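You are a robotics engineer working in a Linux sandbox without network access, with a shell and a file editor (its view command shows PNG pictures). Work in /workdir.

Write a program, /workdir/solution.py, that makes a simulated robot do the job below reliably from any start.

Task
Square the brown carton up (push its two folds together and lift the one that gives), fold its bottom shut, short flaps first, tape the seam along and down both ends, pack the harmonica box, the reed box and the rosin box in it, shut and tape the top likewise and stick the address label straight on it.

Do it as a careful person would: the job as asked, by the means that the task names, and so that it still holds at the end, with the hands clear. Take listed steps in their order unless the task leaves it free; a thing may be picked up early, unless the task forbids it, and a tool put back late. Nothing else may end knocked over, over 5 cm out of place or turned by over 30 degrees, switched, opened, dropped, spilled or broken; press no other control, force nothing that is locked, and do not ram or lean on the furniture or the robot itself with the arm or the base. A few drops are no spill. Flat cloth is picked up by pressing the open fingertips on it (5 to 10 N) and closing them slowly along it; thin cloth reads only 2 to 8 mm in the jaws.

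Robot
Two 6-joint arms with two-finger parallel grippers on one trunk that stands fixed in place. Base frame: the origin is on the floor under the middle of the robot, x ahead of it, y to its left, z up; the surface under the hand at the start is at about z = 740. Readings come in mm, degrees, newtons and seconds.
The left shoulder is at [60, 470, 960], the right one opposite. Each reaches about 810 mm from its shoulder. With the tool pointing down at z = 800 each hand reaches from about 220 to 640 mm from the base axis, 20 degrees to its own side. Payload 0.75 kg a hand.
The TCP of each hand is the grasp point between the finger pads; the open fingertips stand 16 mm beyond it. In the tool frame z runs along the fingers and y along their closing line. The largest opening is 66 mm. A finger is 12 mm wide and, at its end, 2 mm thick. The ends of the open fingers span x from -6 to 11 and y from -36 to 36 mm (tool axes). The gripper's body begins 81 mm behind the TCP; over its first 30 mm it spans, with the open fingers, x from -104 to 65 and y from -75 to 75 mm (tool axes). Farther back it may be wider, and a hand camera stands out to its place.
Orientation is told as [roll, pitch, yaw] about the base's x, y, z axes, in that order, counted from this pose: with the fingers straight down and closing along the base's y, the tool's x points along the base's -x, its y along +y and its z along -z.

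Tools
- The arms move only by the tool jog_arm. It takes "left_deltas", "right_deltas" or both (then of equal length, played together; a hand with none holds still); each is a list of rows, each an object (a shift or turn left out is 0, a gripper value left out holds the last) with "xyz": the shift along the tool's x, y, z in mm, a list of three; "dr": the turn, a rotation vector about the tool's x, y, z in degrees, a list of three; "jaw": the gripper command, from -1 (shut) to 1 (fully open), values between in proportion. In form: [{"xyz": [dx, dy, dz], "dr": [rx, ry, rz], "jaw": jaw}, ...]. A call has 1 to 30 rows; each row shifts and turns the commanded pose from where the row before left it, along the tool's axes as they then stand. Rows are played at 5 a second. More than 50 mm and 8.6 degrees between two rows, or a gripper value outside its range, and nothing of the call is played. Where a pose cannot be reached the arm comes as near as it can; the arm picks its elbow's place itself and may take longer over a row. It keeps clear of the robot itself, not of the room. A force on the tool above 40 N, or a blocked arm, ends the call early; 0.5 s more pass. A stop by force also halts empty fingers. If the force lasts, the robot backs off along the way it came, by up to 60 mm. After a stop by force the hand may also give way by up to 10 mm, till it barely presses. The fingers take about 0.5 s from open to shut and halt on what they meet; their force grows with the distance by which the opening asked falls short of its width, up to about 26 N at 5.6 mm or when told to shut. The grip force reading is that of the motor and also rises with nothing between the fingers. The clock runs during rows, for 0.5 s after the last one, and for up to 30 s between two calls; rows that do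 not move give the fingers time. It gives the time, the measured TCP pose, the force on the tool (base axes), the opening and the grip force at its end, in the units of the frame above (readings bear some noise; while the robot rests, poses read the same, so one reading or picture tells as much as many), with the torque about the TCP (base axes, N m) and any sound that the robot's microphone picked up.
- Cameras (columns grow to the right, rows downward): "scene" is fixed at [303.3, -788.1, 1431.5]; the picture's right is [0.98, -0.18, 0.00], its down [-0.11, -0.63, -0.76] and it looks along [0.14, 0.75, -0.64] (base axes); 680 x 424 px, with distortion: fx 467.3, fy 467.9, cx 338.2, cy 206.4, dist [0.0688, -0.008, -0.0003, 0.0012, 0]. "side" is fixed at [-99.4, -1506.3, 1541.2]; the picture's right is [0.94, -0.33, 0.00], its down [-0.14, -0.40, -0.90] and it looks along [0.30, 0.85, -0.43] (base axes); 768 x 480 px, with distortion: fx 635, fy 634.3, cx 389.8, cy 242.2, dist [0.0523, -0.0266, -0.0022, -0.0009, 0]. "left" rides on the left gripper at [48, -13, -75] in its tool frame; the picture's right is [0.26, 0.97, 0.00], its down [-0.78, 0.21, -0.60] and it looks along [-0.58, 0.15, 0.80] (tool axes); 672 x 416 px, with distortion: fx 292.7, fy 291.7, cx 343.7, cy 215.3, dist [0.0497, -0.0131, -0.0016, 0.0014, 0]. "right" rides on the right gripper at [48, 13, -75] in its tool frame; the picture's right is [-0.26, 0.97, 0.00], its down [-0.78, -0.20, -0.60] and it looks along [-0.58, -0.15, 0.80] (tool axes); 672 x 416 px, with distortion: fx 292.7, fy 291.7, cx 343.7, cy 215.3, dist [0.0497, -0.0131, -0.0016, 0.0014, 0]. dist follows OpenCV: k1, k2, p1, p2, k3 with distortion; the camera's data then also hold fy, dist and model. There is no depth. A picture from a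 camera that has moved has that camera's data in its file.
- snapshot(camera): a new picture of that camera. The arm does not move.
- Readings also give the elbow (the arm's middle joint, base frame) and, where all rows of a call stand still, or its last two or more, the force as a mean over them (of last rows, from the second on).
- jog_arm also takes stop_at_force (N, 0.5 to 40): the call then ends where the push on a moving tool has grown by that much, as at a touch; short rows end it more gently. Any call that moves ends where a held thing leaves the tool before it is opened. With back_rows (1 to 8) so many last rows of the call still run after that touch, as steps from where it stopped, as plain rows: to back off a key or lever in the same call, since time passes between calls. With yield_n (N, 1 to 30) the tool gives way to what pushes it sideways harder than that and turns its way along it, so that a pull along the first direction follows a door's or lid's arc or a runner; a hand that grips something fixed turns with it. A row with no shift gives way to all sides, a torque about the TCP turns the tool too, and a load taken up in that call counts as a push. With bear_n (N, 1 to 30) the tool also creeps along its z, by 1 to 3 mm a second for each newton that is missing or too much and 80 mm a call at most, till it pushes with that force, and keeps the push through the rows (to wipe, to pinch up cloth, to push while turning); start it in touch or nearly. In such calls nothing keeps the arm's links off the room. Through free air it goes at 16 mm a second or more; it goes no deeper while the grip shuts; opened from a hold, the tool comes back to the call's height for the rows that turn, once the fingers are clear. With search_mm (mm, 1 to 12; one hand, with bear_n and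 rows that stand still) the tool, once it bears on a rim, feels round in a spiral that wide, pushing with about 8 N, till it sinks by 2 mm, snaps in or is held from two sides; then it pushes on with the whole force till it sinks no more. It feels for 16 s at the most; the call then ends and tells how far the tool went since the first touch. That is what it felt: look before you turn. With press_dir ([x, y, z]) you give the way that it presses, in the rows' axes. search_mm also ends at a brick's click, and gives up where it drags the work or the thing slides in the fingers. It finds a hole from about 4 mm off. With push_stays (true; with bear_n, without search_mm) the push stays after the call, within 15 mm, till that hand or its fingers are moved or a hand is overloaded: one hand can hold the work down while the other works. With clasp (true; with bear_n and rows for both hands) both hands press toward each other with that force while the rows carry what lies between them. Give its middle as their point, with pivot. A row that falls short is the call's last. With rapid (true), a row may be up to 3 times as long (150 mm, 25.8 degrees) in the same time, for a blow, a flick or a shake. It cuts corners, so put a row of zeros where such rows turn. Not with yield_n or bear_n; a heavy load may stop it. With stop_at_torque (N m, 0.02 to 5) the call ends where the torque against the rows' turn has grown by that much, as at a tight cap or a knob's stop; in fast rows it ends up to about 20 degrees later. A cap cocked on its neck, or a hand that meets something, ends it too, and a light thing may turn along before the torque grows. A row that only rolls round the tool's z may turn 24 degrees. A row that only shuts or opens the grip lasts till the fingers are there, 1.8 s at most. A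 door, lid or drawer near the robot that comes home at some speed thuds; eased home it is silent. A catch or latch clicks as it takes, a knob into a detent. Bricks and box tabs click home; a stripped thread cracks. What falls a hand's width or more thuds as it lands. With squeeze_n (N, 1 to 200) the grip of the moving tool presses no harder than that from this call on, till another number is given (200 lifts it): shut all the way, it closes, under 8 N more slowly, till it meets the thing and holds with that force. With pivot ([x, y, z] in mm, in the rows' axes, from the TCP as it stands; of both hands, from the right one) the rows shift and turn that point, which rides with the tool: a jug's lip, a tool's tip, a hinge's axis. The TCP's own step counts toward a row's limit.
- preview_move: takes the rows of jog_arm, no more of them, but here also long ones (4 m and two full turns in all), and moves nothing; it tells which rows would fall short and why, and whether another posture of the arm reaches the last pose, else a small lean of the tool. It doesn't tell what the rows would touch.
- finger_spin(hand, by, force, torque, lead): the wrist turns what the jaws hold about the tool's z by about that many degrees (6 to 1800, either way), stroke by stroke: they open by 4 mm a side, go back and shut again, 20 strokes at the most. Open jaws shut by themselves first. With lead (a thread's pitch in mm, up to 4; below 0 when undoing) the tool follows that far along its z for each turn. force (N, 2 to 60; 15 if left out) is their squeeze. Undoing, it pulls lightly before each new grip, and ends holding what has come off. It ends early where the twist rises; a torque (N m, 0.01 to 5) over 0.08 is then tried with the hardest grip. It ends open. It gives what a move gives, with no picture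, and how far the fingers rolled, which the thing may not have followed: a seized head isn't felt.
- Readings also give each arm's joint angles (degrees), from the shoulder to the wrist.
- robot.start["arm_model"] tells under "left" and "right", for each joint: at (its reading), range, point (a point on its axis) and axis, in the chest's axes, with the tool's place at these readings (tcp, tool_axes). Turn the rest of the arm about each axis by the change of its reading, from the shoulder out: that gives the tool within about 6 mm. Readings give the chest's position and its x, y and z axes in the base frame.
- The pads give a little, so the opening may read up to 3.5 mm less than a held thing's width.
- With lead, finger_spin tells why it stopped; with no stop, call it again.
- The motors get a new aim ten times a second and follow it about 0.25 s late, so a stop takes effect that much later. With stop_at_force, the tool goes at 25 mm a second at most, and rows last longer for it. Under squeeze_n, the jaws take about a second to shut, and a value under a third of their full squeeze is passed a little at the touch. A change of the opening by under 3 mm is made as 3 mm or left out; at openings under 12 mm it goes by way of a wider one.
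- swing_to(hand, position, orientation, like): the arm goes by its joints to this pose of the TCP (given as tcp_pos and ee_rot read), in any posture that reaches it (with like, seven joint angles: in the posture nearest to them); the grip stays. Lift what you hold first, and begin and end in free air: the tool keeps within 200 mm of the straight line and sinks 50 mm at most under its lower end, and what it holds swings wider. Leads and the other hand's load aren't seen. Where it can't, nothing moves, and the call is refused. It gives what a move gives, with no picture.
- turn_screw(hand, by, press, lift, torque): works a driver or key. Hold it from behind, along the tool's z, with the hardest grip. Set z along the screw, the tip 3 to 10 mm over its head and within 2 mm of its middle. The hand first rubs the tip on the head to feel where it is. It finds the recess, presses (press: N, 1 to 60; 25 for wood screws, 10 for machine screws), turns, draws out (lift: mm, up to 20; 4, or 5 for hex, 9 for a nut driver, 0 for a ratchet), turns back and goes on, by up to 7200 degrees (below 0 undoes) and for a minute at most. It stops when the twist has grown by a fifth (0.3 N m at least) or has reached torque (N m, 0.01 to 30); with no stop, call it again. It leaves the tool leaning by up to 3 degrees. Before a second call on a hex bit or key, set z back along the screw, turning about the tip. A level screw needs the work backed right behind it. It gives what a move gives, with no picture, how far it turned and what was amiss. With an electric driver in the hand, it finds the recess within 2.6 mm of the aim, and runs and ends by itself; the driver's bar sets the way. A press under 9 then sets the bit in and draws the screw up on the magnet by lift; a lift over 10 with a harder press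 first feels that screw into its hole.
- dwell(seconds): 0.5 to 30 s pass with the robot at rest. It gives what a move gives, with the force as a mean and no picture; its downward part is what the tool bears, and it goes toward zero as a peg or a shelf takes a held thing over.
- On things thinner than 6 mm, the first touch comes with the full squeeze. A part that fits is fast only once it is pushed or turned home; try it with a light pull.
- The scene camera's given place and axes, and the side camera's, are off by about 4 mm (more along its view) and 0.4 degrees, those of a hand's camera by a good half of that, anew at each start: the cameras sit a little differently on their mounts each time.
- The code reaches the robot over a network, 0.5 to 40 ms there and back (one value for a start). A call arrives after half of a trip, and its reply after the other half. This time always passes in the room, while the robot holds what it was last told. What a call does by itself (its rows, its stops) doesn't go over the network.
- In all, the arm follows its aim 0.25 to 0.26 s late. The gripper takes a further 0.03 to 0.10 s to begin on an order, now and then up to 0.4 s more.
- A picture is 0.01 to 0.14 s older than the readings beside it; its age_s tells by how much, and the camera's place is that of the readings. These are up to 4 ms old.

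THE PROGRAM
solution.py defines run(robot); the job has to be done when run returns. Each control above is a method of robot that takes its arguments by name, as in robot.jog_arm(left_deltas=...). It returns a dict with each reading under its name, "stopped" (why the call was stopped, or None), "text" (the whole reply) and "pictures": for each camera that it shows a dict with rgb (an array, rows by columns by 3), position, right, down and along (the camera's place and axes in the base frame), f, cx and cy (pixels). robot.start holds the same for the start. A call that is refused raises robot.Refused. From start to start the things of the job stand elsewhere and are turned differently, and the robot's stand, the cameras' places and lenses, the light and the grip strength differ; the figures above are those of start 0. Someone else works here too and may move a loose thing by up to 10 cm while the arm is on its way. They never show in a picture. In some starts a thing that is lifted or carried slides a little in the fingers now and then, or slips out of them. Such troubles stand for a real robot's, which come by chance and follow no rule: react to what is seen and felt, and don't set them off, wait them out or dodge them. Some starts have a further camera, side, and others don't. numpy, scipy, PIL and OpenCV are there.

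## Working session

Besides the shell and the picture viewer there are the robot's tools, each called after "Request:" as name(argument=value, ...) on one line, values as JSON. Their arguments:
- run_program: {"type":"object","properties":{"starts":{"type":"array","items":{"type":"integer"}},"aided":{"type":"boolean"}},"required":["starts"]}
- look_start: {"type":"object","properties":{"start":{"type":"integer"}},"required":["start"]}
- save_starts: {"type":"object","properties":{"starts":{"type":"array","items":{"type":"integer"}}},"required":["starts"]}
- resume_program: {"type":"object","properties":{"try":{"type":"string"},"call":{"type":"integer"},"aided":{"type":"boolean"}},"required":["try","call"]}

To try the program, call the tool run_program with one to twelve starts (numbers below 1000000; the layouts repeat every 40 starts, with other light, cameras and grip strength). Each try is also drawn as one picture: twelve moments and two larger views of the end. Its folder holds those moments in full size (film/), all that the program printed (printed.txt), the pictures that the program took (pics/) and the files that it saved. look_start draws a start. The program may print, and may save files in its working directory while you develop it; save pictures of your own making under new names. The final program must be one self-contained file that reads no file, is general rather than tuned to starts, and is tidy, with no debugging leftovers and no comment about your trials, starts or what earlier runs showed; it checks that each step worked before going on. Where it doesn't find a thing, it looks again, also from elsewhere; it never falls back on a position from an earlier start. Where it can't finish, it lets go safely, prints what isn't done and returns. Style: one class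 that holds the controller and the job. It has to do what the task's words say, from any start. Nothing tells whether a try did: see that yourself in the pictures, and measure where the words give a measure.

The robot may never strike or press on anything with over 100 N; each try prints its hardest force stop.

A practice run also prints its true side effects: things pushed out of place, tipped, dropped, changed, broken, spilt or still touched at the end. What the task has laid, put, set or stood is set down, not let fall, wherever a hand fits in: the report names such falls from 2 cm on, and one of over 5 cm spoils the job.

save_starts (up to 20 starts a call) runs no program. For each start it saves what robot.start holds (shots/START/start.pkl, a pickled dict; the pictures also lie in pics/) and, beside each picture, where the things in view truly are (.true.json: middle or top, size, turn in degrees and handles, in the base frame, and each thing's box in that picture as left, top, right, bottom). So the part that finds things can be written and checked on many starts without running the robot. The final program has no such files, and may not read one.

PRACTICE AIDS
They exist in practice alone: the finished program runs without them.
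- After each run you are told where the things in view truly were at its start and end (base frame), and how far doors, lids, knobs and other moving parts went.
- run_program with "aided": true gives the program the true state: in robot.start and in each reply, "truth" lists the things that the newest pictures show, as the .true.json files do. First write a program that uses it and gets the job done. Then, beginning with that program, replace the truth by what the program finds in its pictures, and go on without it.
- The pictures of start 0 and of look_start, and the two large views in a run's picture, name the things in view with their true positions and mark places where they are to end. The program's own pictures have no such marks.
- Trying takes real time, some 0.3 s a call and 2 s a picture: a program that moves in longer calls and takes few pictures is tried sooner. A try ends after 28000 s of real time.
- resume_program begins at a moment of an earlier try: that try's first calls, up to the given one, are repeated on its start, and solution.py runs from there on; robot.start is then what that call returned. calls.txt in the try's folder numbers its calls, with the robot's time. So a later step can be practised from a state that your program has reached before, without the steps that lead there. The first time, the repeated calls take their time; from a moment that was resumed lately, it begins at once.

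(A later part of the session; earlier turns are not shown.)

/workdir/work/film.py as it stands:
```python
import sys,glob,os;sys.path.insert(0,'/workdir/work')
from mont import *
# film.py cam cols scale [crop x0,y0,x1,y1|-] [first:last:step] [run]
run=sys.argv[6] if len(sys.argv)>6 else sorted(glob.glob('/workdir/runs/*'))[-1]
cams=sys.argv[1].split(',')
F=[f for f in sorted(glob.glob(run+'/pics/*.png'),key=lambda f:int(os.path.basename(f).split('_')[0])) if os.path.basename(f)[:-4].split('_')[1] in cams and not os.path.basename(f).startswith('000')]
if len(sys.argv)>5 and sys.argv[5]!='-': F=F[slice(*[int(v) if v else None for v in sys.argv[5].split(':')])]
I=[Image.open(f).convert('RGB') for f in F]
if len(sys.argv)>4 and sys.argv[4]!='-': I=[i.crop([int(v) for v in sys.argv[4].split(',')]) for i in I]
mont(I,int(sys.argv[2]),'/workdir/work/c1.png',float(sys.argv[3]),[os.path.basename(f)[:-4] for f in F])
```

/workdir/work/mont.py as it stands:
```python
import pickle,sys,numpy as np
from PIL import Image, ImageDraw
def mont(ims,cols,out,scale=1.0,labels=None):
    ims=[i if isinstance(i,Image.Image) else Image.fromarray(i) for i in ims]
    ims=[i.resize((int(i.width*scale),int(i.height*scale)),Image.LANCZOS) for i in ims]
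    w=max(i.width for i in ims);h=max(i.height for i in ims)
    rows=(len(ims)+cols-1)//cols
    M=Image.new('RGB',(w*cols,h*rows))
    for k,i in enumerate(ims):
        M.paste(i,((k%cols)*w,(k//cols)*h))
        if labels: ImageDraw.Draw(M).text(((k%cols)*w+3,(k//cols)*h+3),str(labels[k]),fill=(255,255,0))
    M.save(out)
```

```bash
cd /workdir; work/lg; python3 work/film.py side 4 0.6 160,40,680,400 -8:
```

```text
   left chooses (-15, 70, 0) score 17
   right chooses (0, 55, 0) score 22
clasp #63 t=161 L p[ 363 -128  830] e[13.6  8.4 -5.4] F[-5 14  4] g0.0 R p[ 369 -405  833] e[  2.2 -10.1  -1.2] F[  4 -10  -3] g0.0
     carton [397.0, -272.0, 742.0] -89.0 0 fbf=0 lw=93 rw=93
carried #66 t=163 L p[ 361 -128  873] e[ 12.2   8.  -12.4] F[ 7 -2 -6] g0.0 R p[ 371 -404  886] e[ 3.1 -9.   0.4] F[-1 -6 -4] g0.0
     carton [396.0, -273.0, 742.0] -89.0 0 fbf=0 lw=92 rw=92
carried #69 t=165 L p[ 358 -129  913] e[  9.2   6.1 -11.9] F[ 0  4 -4] g0.0 R p[ 369 -401  926] e[ 1.5 -6.6  0. ] F[ 2 -4 -4] g0.0
     carton [396.0, -274.0, 742.0] -89.0 0 fbf=0 lw=92 rw=92
carried #72 t=167 L p[ 346 -119  940] e[ 0.  -0.8 -6.6] F[ 6 -8 -4] g0.0 R p[ 379 -377  949] e[-0.1  0.8  1. ] F[-1 -1 -4] g0.0
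     carton [396.0, -273.0, 742.0] -89.0 0 fbf=0 ftf=0 lw=93 rw=93
carried #75 t=171 L p[317 -83 941] e[ 0.5 -0.7 -6.2] F[ 4 -7 -3] g0.0 R p[ 456 -297  949] e[-0.4  0.2  1.3] F[-7  0  0] g0.0
     carton [396.0, -273.0, 742.0] -89.0 0 fbf=0 ftf=0 lw=93 rw=93
carried #78 t=173 L p[316 -83 925] e[-0.2 -0.8 -0.8] F[1 0 3] g0.0 R p[ 455 -297  928] e[-0.7  0.8  3.3] F[0 1 4] g0.0
     carton [396.0, -273.0, 742.0] -89.0 0 fbf=0 ftf=0 lw=103 rw=103
carried #81 t=174 L p[317 -83 914] e[ 0.  -0.8 -1.7] F[0 0 3] g0.0 R p[ 456 -297  917] e[-0.1  1.   3.5] F[ 1 -1  4] g0.0
     carton [396.0, -273.0, 742.0] -89.0 0 ftf=0 lw=115 rw=115
free #84 t=177 L p[292 -58 905] e[-0.1  0.1 -4.9] F[ 5 -6 -4] g0.0 R p[ 481 -338  917] e[-0.6  1.3  2.6] F[-8  2  1] g0.0
     carton [396.0, -273.0, 742.0] -89.0 0 bbf=0 ftf=0 lw=110 rw=110
SAVED s3 call 84
```

View /workdir/work/c1.png

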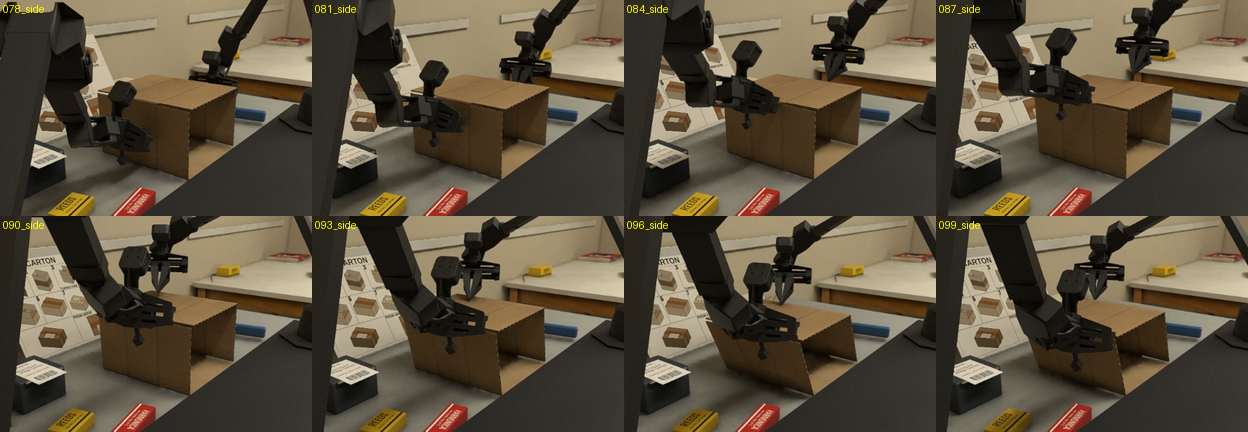

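```bash
cd /workdir; ls; ls work work/src; ls runs | tail -5
```

```text
pics
runs
shots
solution.py
start0
work
work:
__pycache__
base.py
bot.py
bot_old.py
build.sh
c1.png
cal1.py
cal2.py
cal3.py
dev.py
edge.py
film.py
geo.pkl
gunx.py
lg
m1.png
m2.png
maps.py
mont.py
rect.py
sag.py
sq.py
src
tr.py
trk.py

work/src:
00_head.py
10_geom.py
20_ctl.py
50_square.py
55_clasp.py
032_start1
033_start1
034_start1
035_start1
036_start1
```

```bash
cd /workdir/work; cat src/00_head.py src/10_geom.py src/20_ctl.py
```

```text
"""Squares a flat carton, tapes its bottom, packs three boxes, tapes its top and labels it."""
import itertools
import math
from types import SimpleNamespace

import cv2
import numpy as np
from scipy.optimize import least_squares
from scipy.spatial.transform import Rotation

# Lengths are in mm, angles in degrees. A pose is a pair (position, axes as columns).
TABLE = 740.0
LEFT, RIGHT = HANDS = ("left", "right")
SIDE = {LEFT: -1, RIGHT: 1}
SHOULDER = {LEFT: np.array([60.0, 470, 960]), RIGHT: np.array([60.0, -470, 960])}
UPPER_ARM, FOREARM, HAND, ELBOW_OFFSET = 305.9, 300.0, 199.8, 11.31
LIMITS = np.array([[-175.0, 175], [-104, 70], [2, 178], [-175, 175], [-105, 126], [-175, 175]])
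FRICTION_LAG = np.array([0.27, 0.5, 0.48, 0.15, 0.15, 0.33])
SOFTNESS = np.array([0.8, 0.32, 0.31, 0.7, 0.4, 2.5])  # degrees that a joint gives for each N m
FLANGE = np.array([[0.0, 0, 1], [0, 1, 0], [-1, 0, 0]])
DOWN = np.diag([-1.0, 1, -1])
UP = np.array([0.0, 0, 1])
OPENING = 66.0


def vec(*values):
    return np.array(values, float)


def unit(v):
    return np.asarray(v, float) / np.linalg.norm(v)


def sin(angle):
    return math.sin(math.radians(angle))


def cos(angle):
    return math.cos(math.radians(angle))


def wrap(angle, period=360):
    return (angle + period / 2) % period - period / 2


def heading(v):
    return math.degrees(math.atan2(v[1], v[0]))


def rx(a):
    return np.array([[1, 0, 0], [0, cos(a), -sin(a)], [0, sin(a), cos(a)]])


def ry(a):
    return np.array([[cos(a), 0, sin(a)], [0, 1, 0], [-sin(a), 0, cos(a)]])


def rz(a):
    return np.array([[cos(a), -sin(a), 0], [sin(a), cos(a), 0], [0, 0, 1]])


def turn(rotvec):
    return cv2.Rodrigues(np.radians(np.asarray(rotvec, float)))[0]


def turn_between(a, b):
    """The rotation vector that takes axes a to axes b, told in a."""
    return np.degrees(Rotation.from_matrix(a.T @ b).as_rotvec())


def lean(azimuth, tilt, roll=0):
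    """Tool axes that point down, leaned by tilt toward azimuth and rolled about the fingers."""
    return rz(azimuth) @ ry(-tilt) @ DOWN @ rz(roll)


def tip_at(point, axes):
    """The pose that puts the shut fingertips over a point, their lowest corner at its height."""
    low = min(axes[2] @ vec(x, y, 16) for x in (-5, 9) for y in (-2, 2))
    middle = axes @ vec(2, 0, 16)
    return np.asarray(point, float) - vec(middle[0], middle[1], low), axes


def touching(point, axes, toward):
    """The pose in which the shut fingertips, coming toward a face, meet it at a point."""
    corner = vec(2, 0, 16) + np.clip(5 * axes.T @ toward, -1, 1) * (7, 2, 0)
    return point - axes @ corner, axes


def pressing(hand, pose, force):
    """The pose to aim at so that the soft arm, held at this pose, pushes with this force."""
    for q in inverse(hand, pose):
        _, elbow, wrist, joints = linkage(hand, q)
        levers = pose[0] - np.array([SHOULDER[hand]] * 2 + [elbow] + [wrist] * 3)
        return forward(hand, q + SOFTNESS * np.sum(np.cross(levers / 1000, force) * joints, axis=1))
    return pose


def shifted(pose, by):
    return pose[0] + by, pose[1]


def linkage(hand, q):
    """TCP pose, elbow, wrist and the axes of the six joints."""
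    s = SIDE[hand]
    waist = rz(s * q[0])
    elbow = SHOULDER[hand] + UPPER_ARM * (waist @ ry(q[1] + ELBOW_OFFSET))[:, 2]
    fore = waist @ ry(q[1] + q[2] - 90)
    wrist = elbow + FOREARM * fore[:, 0]
    bent = fore @ rx(s * q[3]) @ ry(q[4])
    axes = bent @ rx(s * q[5]) @ FLANGE
    joints = [s * UP, waist[:, 1], waist[:, 1], s * fore[:, 0], bent[:, 1], s * bent[:, 0]]
    return (wrist + HAND * axes[:, 2], axes), elbow, wrist, joints


def forward(hand, q):
    return linkage(hand, q)[0]


def inverse(hand, pose):
    """The joint angles, within their limits, that reach a pose: none, one or two sets."""
    s = SIDE[hand]
    w = pose[0] - HAND * pose[1][:, 2] - SHOULDER[hand]
    reach, out = np.linalg.norm(w), math.hypot(w[0], w[1])
    if not 120 < reach < UPPER_ARM + FOREARM - 1:
        return []
    upper = math.degrees(math.atan2(out, w[2])
                         - math.acos((UPPER_ARM ** 2 + reach ** 2 - FOREARM ** 2) / (2 * UPPER_ARM * reach)))
    slope = math.degrees(math.atan2(UPPER_ARM * cos(upper) - w[2], out - UPPER_ARM * sin(upper)))
    m = (rz(heading(w)) @ ry(slope)).T @ pose[1] @ FLANGE.T
    bend = math.degrees(math.acos(min(1, max(-1, m[0, 0]))))
    first, last = heading((-m[2, 0], m[1, 0])), heading((m[0, 2], m[0, 1]))
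    arm = (s * heading(w), upper - ELBOW_OFFSET, slope + 90 - upper + ELBOW_OFFSET)
    both = (vec(*arm, s * first, bend, s * last), vec(*arm, s * wrap(first + 180), -bend, s * wrap(last + 180)))
    return [q for q in both if slack(q) >= 0]


def slack(q):
    """How far the joints are from their limits."""
    return min((q - LIMITS[:, 0]).min(), (LIMITS[:, 1] - q).min())


def sag(hand, q):
    """How far the arm's own weight bends each of its soft joints."""
    (tcp, axes), elbow, wrist, joints = linkage(hand, q)
    mass = tcp - axes @ vec(30, 0, 100)
    arms = [(elbow + wrist + mass) / 3 - SHOULDER[hand], (wrist + mass) / 2 - elbow] + [mass - wrist] * 3
    levers = [(j[1] * a[0] - j[0] * a[1]) / 1000 for j, a in zip(joints[1:], arms)]
    return vec(0, *levers) * (0, 3.0, 2.1, 4.5, 2.2, 2.5)


def between(poses, step, angle):
    """Lists of poses, one a hand, filled in so that they advance together in small steps."""
    filled = [[] for _ in poses]
    for k in range(1, len(poses[0])):
        moves = [(way[k][0] - way[k - 1][0], turn_between(way[k - 1][1], way[k][1])) for way in poses]
        n = max(math.ceil(max(np.linalg.norm(d) / step, np.linalg.norm(w) / angle, 1) - 1e-6) for d, w in moves)
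        for out, way, (d, w) in zip(filled, poses, moves):
            out += [(way[k - 1][0] + d * i / n, way[k - 1][1] @ turn(w * i / n)) for i in range(1, n + 1)]
    return filled


def block(middle, size, yaw=0):
    """An obstacle: a box standing upright."""
    return vec(*middle), rz(yaw), vec(*size) / 2


def lattice(xs, ys, zs, radius=4):
    return [(*p, radius) for p in itertools.product(xs, ys, zs)]


# The gripper as balls (x, y, z, radius) in the tool frame.
GRIPPER = np.array(
    lattice((-16, 16), np.linspace(-72, 72, 7), (-77, -96)) + lattice((-113, -88, -64), (-20, 20), (-97, -134))
    + lattice((48, 62), (-28, 0, 28), (-74, -89)) + lattice((-24, 26), (-26, 26), (-48,))
    + lattice((-8,), (0,), (-112,), 34) + lattice((0,), (0,), (-145, -175, -205), 37), float)
FINGER = np.array([(2, 1, 10, 6), (2, 5, -6, 11), (2, 11, -26, 17)], float)


class Packer:
    """Drives the two arms, finds the things in the pictures and does the job."""

    def __init__(self, robot):
        self.robot = robot
        self.last = dict(robot.start)
        self.random = np.random.default_rng(0)
        self.offset = {h: np.zeros(6) for h in HANDS}  # true joint angles minus read ones
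        self.bias = {h: np.zeros(6) for h in HANDS}  # where the joints rest beyond what sag() tells
        self.play = {h: np.zeros(6) for h in HANDS}  # the way each joint last moved
        self.aimed = {h: self.joints(h) for h in HANDS}
        self.command = {h: forward(h, self.drive(h, self.aimed[h], 0)) for h in HANDS}
        self.anchored = {h: False for h in HANDS}  # whether the robot is known to hold self.command
        self.load = {h: np.zeros((0, 4)) for h in HANDS}  # what a hand carries, as balls
        self.room = {"table": block((500, 0, TABLE - 200), (2000, 3000, 400)),
                     "shelf": block((-100, 0, 690), (580, 1300, 290)),
                     "wall": block((500, 900, 1000), (3000, 500, 2000))}

    # ---- Moving the arms

    def call(self, name, **arguments):
        reply = getattr(self.robot, name)(**arguments)
        self.last.update(reply)
        return reply

    def joints(self, hand):
        return np.delete(vec(*self.last[hand + "_joint angles"]), 2) + self.offset[hand]

    def pose(self, hand):
        """Where the tool is: its reading, corrected by the joints' offsets."""
        q = self.joints(hand)
        (p0, axes0), (p1, axes1) = forward(hand, q - self.offset[hand]), forward(hand, q)
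        roll, pitch, yaw = self.last[hand + "_ee_rot"]
        return self.last[hand + "_tcp_pos"] + p1 - p0, axes1 @ axes0.T @ rz(yaw) @ ry(pitch) @ rx(roll) @ DOWN

    def goal(self, hand):
        return forward(hand, self.aimed[hand])

    def miss(self, hand):
        """How far something keeps the tool from its goal."""
        return self.pose(hand)[0] - self.goal(hand)[0]

    def gap(self, hand):
        return self.last[hand + "_finger_gap"]

    def drive(self, hand, q, play):
        """The joint command under which the arm comes to rest at q."""
        return q - self.offset[hand] - self.bias[hand] - sag(hand, q) + FRICTION_LAG * play

    def play_joints(self, paths, hold=0, **options):
        """Plays equally long lists of joint angles, one a hand. Raises if the robot stops them."""
        paths = {h: list(qs) + [qs[-1]] * hold for h, qs in paths.items()}
        for first in range(0, len(next(iter(paths.values()))), 30):
            rows = {}
            for hand, qs in paths.items():
                rows[hand + "_deltas"] = []
                for q in qs[first:first + 30]:
                    self.play[hand] = np.clip(self.play[hand] + (q - self.aimed[hand]) * 4, -1, 1)
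                    (p0, axes0), (p1, axes1) = self.command[hand], forward(hand, self.drive(hand, q, self.play[hand]))
                    rows[hand + "_deltas"].append({"xyz": (axes0.T @ (p1 - p0)).tolist(),
                                                   "dr": turn_between(axes0, axes1).tolist()})
                    self.command[hand], self.aimed[hand] = (p1, axes1), q
            try:
                stopped = self.call("jog_arm", **rows, **options)["stopped"]
            except self.robot.Refused as refusal:
                stopped = str(refusal)
            if stopped:
                for hand in paths:
                    self.aimed[hand], self.play[hand], self.anchored[hand] = self.joints(hand), np.zeros(6), False
                    self.command[hand] = forward(hand, self.drive(hand, self.aimed[hand], 0))
                raise RuntimeError("a move was stopped: " + stopped)

    def chain(self, hand, poses, q):
        """The joint angles along closely spaced poses, from q on without a jump, or None."""
        path = []
        for pose in poses:
            near = [c for c in inverse(hand, pose) if np.abs(c - q).max() < 45]
            if not near:
                return None
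            q = near[0]
            path.append(q)
        return path

    def follow(self, ways, step=20, angle=5, **options):
        """Takes one hand or both along lists of poses in straight lines."""
        filled = between([[self.goal(h)] + list(way) for h, way in ways.items()], step, angle)
        paths = {h: self.chain(h, poses, self.aimed[h]) for h, poses in zip(ways, filled)}
        if any(path is None for path in paths.values()):
            raise RuntimeError("a pose is out of reach")
        self.play_joints(paths, **options)

    def go(self, hand, *poses, **options):
        self.follow({hand: poses}, **options)

    def nudge(self, hand, by, **options):
        self.go(hand, shifted(self.goal(hand), by), **options)

    def grip(self, gaps, **options):
        """Sets the opening of one hand or both."""
        self.call("jog_arm", **{h + "_deltas": [{"jaw": 2 * g / OPENING - 1}] * 3 for h, g in gaps.items()}, **options)

    def learn(self, hand):
        """In free air: takes what the arm is off its goal into the next commands."""
        self.bias[hand] += 0.6 * np.clip(self.joints(hand) - self.aimed[hand], -3, 3)

    def anchor(self, hand):
        """In free air: tells the robot the command outright, as rows only add to it."""
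        q = self.drive(hand, self.aimed[hand], self.play[hand])
        position, axes = forward(hand, q)
        angles = Rotation.from_matrix(axes @ DOWN.T).as_euler("xyz", degrees=True)
        try:
            reply = self.call("swing_to", hand=hand, position=position.tolist(), orientation=angles.tolist(),
                              like=np.insert(q, 2, 0).tolist())
        except self.robot.Refused:
            return
        self.command[hand], self.anchored[hand] = (position, axes), not reply["stopped"]

    # ---- Keeping clear of things

    def balls(self, hand, q, gap=None):
        """The arm and what it carries as balls (x, y, z, radius) in the base frame."""
        (tcp, axes), elbow, wrist, _ = linkage(hand, q)
        finger = FINGER + (0, (self.gap(hand) if gap is None else gap) / 2, 0, 0)
        tool = np.vstack([finger, finger * (1, -1, 1, 1), GRIPPER, self.load[hand]])
        tool[:, :3] = tcp + tool[:, :3] @ axes.T
        links = np.vstack([np.linspace(wrist, elbow, 7), np.linspace(elbow, SHOULDER[hand], 6)[1:]])
        return np.vstack([tool, np.column_stack([links, np.full(len(links), 45)])])

    def clearance(self, hand, q, ignore=(), other=None, fingers=True, gap=None):
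        """The least distance from the arm to the room, to its own upper part and to the other arm's balls."""
        balls = self.balls(hand, q, gap)[0 if fingers else 2 * len(FINGER):]
        nearest = []
        for name, (middle, axes, half) in self.room.items():
            if name not in ignore:
                out = np.abs((balls[:, :3] - middle) @ axes) - half
                depth = np.linalg.norm(np.maximum(out, 0), axis=1) + np.minimum(out.max(axis=1), 0)
                nearest.append((depth - balls[:, 3]).min())
        column = [(*SHOULDER[h][:2], z, 85) for h in HANDS for z in (860, 930)]
        pairs = [(balls[:-12], np.vstack([balls[-5:], column]))] + ([] if other is None else [(balls, other)])
        for a, b in pairs:
            nearest.append((np.linalg.norm(a[:, None, :3] - b[:, :3], axis=2) - a[:, 3:] - b[:, 3]).min() - 10)
        return min(nearest)

    def other_arm(self, hand):
        other = LEFT if hand == RIGHT else RIGHT
        return self.balls(other, self.aimed[other])

    def leg(self, hand, a, b):
        """Joint angles from a to b in steps that fit a row. The forearm doesn't roll while the wrist is straight."""
        corners = [a, b]
        if a[4] * b[4] < 0:
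            straight = a + (b - a) * a[4] / (a[4] - b[4])
            corners[1:1] = [straight + (end - straight) * min(1, 12 / abs(end[4])) * (1, 1, 1, 0, 1, 1) for end in (a, b)]
        path = []
        for a, b in zip(corners, corners[1:]):
            tcps = np.array([forward(hand, q)[0] for q in np.linspace(a, b, 5)])
            d = np.abs(b - a)
            n = math.ceil(max(4 * np.linalg.norm(np.diff(tcps, axis=0), axis=1).max() / 35,
                              (d[0] + abs((b - a)[1:3].sum()) + d[3:].sum()) / 8, d.max() / 7, 1))
            path += list(np.linspace(a, b, n + 1)[1:])
        return path

    def route(self, hand, target):
        """A path of joint angles through free air to target."""
        start, other = self.aimed[hand], self.other_arm(hand)
        ends = [(forward(hand, q)[0], self.clearance(hand, q, other=other) - 3) for q in (start, target)]

        def clear(q):
            tcp = forward(hand, q)[0]
            need = min([30] + [room + 0.15 * np.linalg.norm(tcp - place) for place, room in ends])
            return self.clearance(hand, q, other=other) >= need

        def free(a, b):
            path = self.leg(hand, a, b)
            return all(clear(q) for q in path[3::4]) and all(clear(q) for q in path)

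        def cost(way):
            return sum(np.abs((b - a) * (2, 2, 1.5, 1, 1, 0.7)).max() for a, b in zip(way, way[1:]))

        def raised(q):
            return [c for rise in (60, 150) for c in inverse(hand, shifted(forward(hand, q), rise * UP))
                    if np.abs(c - q).max() < 60 and abs(c[4]) > 15]

        trees, ways = ([[start]], [[target]]), [[start, target]] if free(start, target) else []
        for attempt in range(400):
            if ways and (attempt > 12 or len(ways[0]) == 2):
                break
            mine, theirs = trees[attempt % 2], trees[1 - attempt % 2]
            if attempt < 2:
                tries = raised(mine[0][0])
            else:
                mix, spread = self.random.random(), min(1 + attempt / 30, 3)
                tries = [start + mix * (target - start) + vec(0, -12, -8, 0, 0, 0)
                         + spread * self.random.normal(0, (12, 12, 12, 25, 25, 25))]
            for q in tries:
                if slack(q) < 6 or abs(q[4]) < 15 or q[1] + ELBOW_OFFSET + 25 < -q[2] / 2 or not clear(q):
                    continue
                joined = [next((way for way in sorted(tree, key=lambda w: cost([w[-1], q]))[:3] if free(way[-1], q)), None)
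                          for tree in (mine, theirs)]
                for tree, way in zip((mine, theirs), joined):
                    if way:
                        tree.append(way + [q])
                if all(joined):
                    ways.append((joined[0] + [q] + joined[1][::-1])[::1 - 2 * (attempt % 2)])
        if not ways:
            raise RuntimeError(f"the {hand} arm finds no free way")
        way = min(ways, key=cost)
        return [q for a, b in zip(way, way[1:]) for q in self.leg(hand, a, b)]

    def travel(self, hand, target):
        """Takes the arm through free air to these joint angles."""
        for _ in range(3):
            self.play_joints({hand: self.route(hand, target)})
            if np.abs(self.joints(hand) - target).max() < 12:
                if not self.anchored[hand]:
                    self.anchor(hand)
                self.learn(hand)
                return
            self.aimed[hand] = min(inverse(hand, self.goal(hand)), key=lambda q: np.abs(q - self.joints(hand)).max())
        raise RuntimeError(f"the {hand} arm doesn't get where it is sent")

    def rate(self, hand, poses, ignore=(), gap=None, other=None):
        """The best way to hold the arm along poses, as (score, joint angles); under 0 it won't do."""
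        poses = [poses[0]] + between([poses], 60, 15)[0]
        best = (-1000, None)
        for first in inverse(hand, poses[0]):
            path = self.chain(hand, poses, first)
            if path is None:
                continue
            ease = min(min(slack(q) - 4, abs(q[4]) - 12, (q[2] - 26) * 0.7) for q in path)
            if ease > 0:
                room = min(self.clearance(hand, q, ignore, other, False, gap) for q in path)
                ease = min(ease, room - 3, self.clearance(hand, first, (), other, True, gap) - 5)
            score = ease if ease < 0 else min(ease, 25) + 10 / (1 + np.abs(first - self.aimed[hand]).max() / 100)
            best = max(best, (score, path), key=lambda entry: entry[0])
        return best

    def choose(self, hand, way, options, **checks):
        """Of the options, the one whose poses way(*option) suit the arm best, and the joint angles to begin with."""
        rated = [(*self.rate(hand, way(*option), **checks), option) for option in options]
        score, path, option = max(rated, key=lambda entry: entry[0])
        self.note(hand, "chooses", option, "score %.0f" % score)
        if score < 0:
            raise RuntimeError(f"the {hand} hand has no room or reach for the next move")
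        return option, path[0]
```

```bash
cd /workdir/work; cat src/50_square.py src/55_clasp.py dev.py ../solution.py build.sh film.py lg; cat /tmp/dry/dr.py
```

```text
    # ---- Squaring the carton

    def square_up(self, fold, yaw, shift, over=138):
        """Opens the flat carton whose left fold is at fold, its tube along yaw, and sets its creases square."""
        axes = rz(yaw)

        def at(x, y, z):
            return vec(*fold, TABLE) + axes @ vec(x, y, z)

        def stop(roll, push=0.35, slid=0, back=0, up=0):
            """The left fingertips on the table against the left fold."""
            return tip_at(at(-14 * push, 2 - 10 * push - slid + back, up - 4), lean(yaw - 85, 33 + slid / 3.5, roll))

        def poke(angle, push, back=0, up=0):
            """The right fingertips' corner against the right fold, which is raised by angle."""
            tool = lean(yaw + np.interp(angle, (10, 45), (65, 80)), np.interp(angle, (10, 50), (40, 45)))
            return tip_at(at(-6 * push, -240 - 171 * cos(angle) + 26 * push * cos(angle / 2) - back,
                             171 * sin(angle) - 26 * push * sin(angle / 2) + up - 0.5), tool)

        def fork(roll, angle, slid=0, push=0.35, back=0, up=0):
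            """The open right fingers astride the raised fold."""
            tool = lean(yaw + 90, 18, roll)
            lower = vec(0, -240 - slid - 170 * cos(angle) - 3 * sin(angle) + 20 * cos(max(angle, 72)) / sin(max(angle, 72)),
                        170 * sin(angle) - 14)
            upright = np.interp(angle, (70, 82), (0, 1))
            press = ((1 - upright) * 26 * push * vec(-0.2, cos(angle / 2), -0.35 * sin(angle / 2))
                     + upright * vec(0, 1, -7))
            return at(*lower + press + vec(0, 33 * cos(18) - back, 33 * sin(18) + up)) - tool @ vec(2, 0, 16), tool

        self.grip({LEFT: 0, RIGHT: 0})
        (roll,), q = self.choose(LEFT, lambda r: [stop(r, 0, 0, 12, 40), stop(r, 0, 0, 12, 4), stop(r, 0, shift, 0, 4)],
                                 [(90,), (-90,)], ignore=("carton",))
        self.travel(LEFT, q)
        _, q = self.choose(RIGHT, lambda: [poke(0, 0, 14, 40), poke(0, 0), poke(30, 0), poke(65, 0)], [()], ignore=("carton",))
        self.travel(RIGHT, q)
        self.follow({LEFT: [stop(roll, 0, 0, 12), stop(roll, 0)], RIGHT: [poke(0, 0, 14), poke(0, 0)]}, step=6)
        self.show("in")
        angles = [0, 4, 8, 16, 25, 35, 45, 55, 65, 55, 45, 35, 25]
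        pushes = np.interp(angles, (8, 25), (1.2, 0.3))
        self.follow({LEFT: [stop(roll, p) for p in pushes], RIGHT: [poke(a, p) for a, p in zip(angles, pushes)]}, step=8)
        self.go(RIGHT, poke(25, 0, 20, 8), step=8)
        self.go(RIGHT, poke(25, 0, 30, 60))
        self.show("free")
        rest = self.truth["left wall"]["now"]
        self.grip({RIGHT: OPENING})
        (twist,), q = self.choose(RIGHT, lambda r: [fork(r, rest, 0, 0, 30, 60), fork(r, rest, 0, 0, 25, 8), fork(r, 45), fork(r, 70),
                                                    fork(r, 70, shift), fork(r, 100, shift), fork(r, over, shift)],
                                  [(90,), (-90,)], ignore=("carton",))
        self.travel(RIGHT, q)
        self.go(RIGHT, fork(twist, rest, 0, 0, 25, 8))
        self.go(RIGHT, fork(twist, rest, 0, 0, 0, 3), *[fork(twist, a) for a in np.linspace(rest, 70, 10)[1:]], step=8)
        self.show("70")
        self.follow({LEFT: [stop(roll, 0, shift, 0, 4)], RIGHT: [fork(twist, 70, shift)]}, step=8)
        self.show("shift")
        self.go(RIGHT, *[fork(twist, a, shift) for a in (76, 82, 87)], step=8)
        lead, moved = 0, 0
        for _ in range(3):
            self.show("87")
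            moved = (self.miss(LEFT) @ axes)[1] + 2
            lead = moved - (self.miss(RIGHT) @ axes)[1]
            self.go(RIGHT, fork(twist, 87, shift - lead), step=8)
        self.show("87"); self.save("s1")
        self.follow({LEFT: [stop(roll, 0, shift, 30, 20), stop(roll, 0, shift, 90, 70)],
                     RIGHT: [fork(twist, 92, shift - lead), fork(twist, 100, shift - (lead + moved) / 2)]}, step=10)
        shift -= moved
        self.show("100")
        self.go(LEFT, stop(roll, 0, shift, 210, 190))
        self.go(RIGHT, *[fork(twist, a, shift) for a in (104, 110)], step=8)
        self.show("110")
        slide = lambda a: shift + max(0, 170 * (cos(110) - cos(a)))
        self.go(RIGHT, *[fork(twist, a, slide(a)) for a in np.linspace(110, over, 8)], step=6)
        shift = slide(over)
        self.show("over")
        for _ in range(2):
            self.call("dwell", seconds=30)
        self.show("dwelt")
        self.go(RIGHT, *[fork(twist, a, shift) for a in np.linspace(over, 88, 10)], fork(twist, 88, shift, 0, 20, 45), step=8)
        self.show("free"); self.save("s2")

    # ---- Turning the carton between both hands

    def hang(self, track, squeeze=7):
        """Clasps the short walls between the shut fingertips, between which the carton swings freely, and takes that
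        axis along track: pairs of its middle and its azimuth from left to right."""
        def holds(hand, skew, tilt, roll, off=0, force=0):
            mean = (track[0][1] + track[-1][1]) / 2
            poses = []
            for middle, azimuth in track:
                inward = -SIDE[hand] * rz(azimuth)[:, 0]
                tool = lean((azimuth + mean) / 2 + 90 + 90 * SIDE[hand] + skew, tilt, roll)
                pose = touching(middle - (123.5 + off) * inward, tool, inward)
                poses.append(pressing(hand, pose, force * inward))
            return poses

        def way(hand, *option):
            wide = holds(hand, *option, 30)
            return [wide[0], *holds(hand, *option), wide[-1]]

        self.grip({h: 0 for h in HANDS})
        chosen, swing = {}, abs(track[0][1] - track[-1][1]) / 4
        options = [(skew, tilt, roll) for skew in (0, -15, 15) for tilt in (70, 62, 55) for roll in (0, 180)
                   if sin(tilt) * cos(abs(skew) + swing) > cos(41)]
        for hand in HANDS:
            chosen[hand], q = self.choose(hand, lambda *option: way(hand, *option), options, ignore=("carton",))
            self.travel(hand, q)
        self.follow({h: [holds(h, *chosen[h], 4)[0], holds(h, *chosen[h], 0, squeeze)[0]] for h in HANDS}, step=6)
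        self.show("clasp")
        for k in range(1, len(track)):
            self.follow({h: [holds(h, *chosen[h], 0, squeeze)[k]] for h in HANDS}, step=8, angle=4, hold=2)
            self.show("carried")
        self.follow({h: [holds(h, *chosen[h], off)[-1] for off in (4, 30)] for h in HANDS}, step=6)
        self.show("free")
import sys,os,pickle,time
sys.path.insert(0,'/workdir/work')
os.system('cat /workdir/work/src/*.py > job_copy.py'); sys.path.insert(0,os.getcwd())
from job_copy import *
import job_copy
np.set_printoptions(suppress=True,linewidth=200,precision=1)
LOG=open('log.txt','w')
def log(*a): print(*a,file=LOG,flush=True)
CAL={1:{'right':vec(-.3,0,.2,.86,-.69,-2.65),'left':vec(.53,.28,-.65,-.79,.15,.86)}}
C=('scene','side')
class Dev(Packer):
    def __init__(s,robot,state=None,cal=None):
        s.n=0; s.truth={}
        super().__init__(robot)
        if cal:
            s.offset={h:CAL[cal][h].copy() for h in HANDS}; s.aimed={h:s.joints(h) for h in HANDS}
        if state:
            if not state.startswith('/'):
                import glob; r,n=state.split('/'); state=glob.glob(f'/workdir/runs/{r}_*/{n}.pkl')[0]
            s.__dict__.update(pickle.load(open(state,'rb')))
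    def save(s,name):
        d={k:v for k,v in s.__dict__.items() if k!='robot'}; d['last']={k:v for k,v in s.last.items() if k not in('pictures','truth')}
        pickle.dump(d,open(name+'.pkl','wb')); log('SAVED',name,'call',s.n)
    def call(s,name,**k):
        s.n+=1; r=super().call(name,**k)
        if r.get('stopped'): log('  STOP',r['stopped'][:160])
        if name=='snapshot': s.truth.update({t['name'].replace('brown carton ',''):t for t in r.get('truth',[])})
        return r
    def note(s,*a): log('  ',*a)
    def say(s,tag='',hs=HANDS):
        log(tag,'#%d t=%.0f'%(s.n,s.last['clock']),*['%s p%s e%s F%s g%.1f'%(h[0].upper(),s.pose(h)[0].round().astype(int),s.miss(h),np.round(s.last[h+'_force']).astype(int),s.gap(h)) for h in hs])
    def show(s,tag='',cams=C,hs=HANDS):
        s.truth={}
        for c in cams: s.call('snapshot',camera=c)
        s.say(tag,hs); T=s.truth; c=T.get('brown carton',{})
        log('     carton',c.get('centre'),c.get('yaw'),c.get('tilt'),' '.join('%s=%d'%(''.join(w[0] for w in k.split()),t['now']) for k,t in sorted(T.items()) if 'now' in t and t['now'] and k!='back wall'))
    def room1(s):
        s.room.update(feeder=block((535,70,778),(150,120,76)),gun=block((414,-586,769),(307,125,58),10),leaflet=block((770,-260,890),(240,340,300)),
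            harmonica=block((274,33,755),(115,40,30),102),reed=block((369,109,753),(85,52,26),-75),rosin=block((513,178,754),(55,45,28),156))
class FakeRobot:
    Refused=KeyError
    def __init__(s,i=1): s.start=pickle.load(open(f'/workdir/shots/{i}/start.pkl','rb'))
class Dry(Dev):
    quiet=False
    def call(s,name,**k):
        for h in HANDS:
            rows=k.get(h+'_deltas') or [{}]
            if 'jaw' in rows[-1]: s.last[h+'_finger_gap']=(rows[-1]['jaw']+1)*33
            q=s.aimed[h]-s.offset[h]; p,R=forward(h,q); s.last[h+'_joint angles']=np.insert(q,2,0); s.last[h+'_tcp_pos']=p
            s.last[h+'_ee_rot']=Rotation.from_matrix(R@DOWN.T).as_euler('xyz',degrees=True)
        s.last['clock']+=.5+.2*max(len(k.get(h+'_deltas',[])) for h in HANDS)
        return {'stopped':None}
    def note(s,*a):
        if not s.quiet: print('  ',*a)
    def show(s,*a,**k): pass
    def save(s,*a): pass
import sys; sys.path.insert(0,'/workdir/work')
from dev import *
def run(robot):
    b=Dev(robot,'032/s2'); b.room1()
    b.room['carton']=block((397,-266,828),(276,260,178))
    b.hang([(vec(367,-266,828.5),-89),(vec(367,-266,880),-89),(vec(367,-266,920),-89),(vec(370,-250,942),-85),(vec(385,-200,942),-55),(vec(385,-200,920),-55),(vec(385,-200,909),-55)])
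    b.save('s3')
#!/bin/bash
cat /workdir/work/src/*.py > /workdir/work/job.py
import sys,glob,os;sys.path.insert(0,'/workdir/work')
from mont import *
# film.py cam cols scale [crop x0,y0,x1,y1|-] [first:last:step] [run]
run=sys.argv[6] if len(sys.argv)>6 else sorted(glob.glob('/workdir/runs/*'))[-1]
cams=sys.argv[1].split(',')
F=[f for f in sorted(glob.glob(run+'/pics/*.png'),key=lambda f:int(os.path.basename(f).split('_')[0])) if os.path.basename(f)[:-4].split('_')[1] in cams and not os.path.basename(f).startswith('000')]
if len(sys.argv)>5 and sys.argv[5]!='-': F=F[slice(*[int(v) if v else None for v in sys.argv[5].split(':')])]
I=[Image.open(f).convert('RGB') for f in F]
if len(sys.argv)>4 and sys.argv[4]!='-': I=[i.crop([int(v) for v in sys.argv[4].split(',')]) for i in I]
mont(I,int(sys.argv[2]),'/workdir/work/c1.png',float(sys.argv[3]),[os.path.basename(f)[:-4] for f in F])
#!/bin/bash
cat $(ls -d /workdir/runs/* | tail -1)/log.txt
import sys; sys.path.insert(0,'/workdir/work')
import dev
dev.Dev=dev.Dry
src=open('/workdir/solution.py').read(); g={}; exec(src,g); g['run'](dev.FakeRobot())
```

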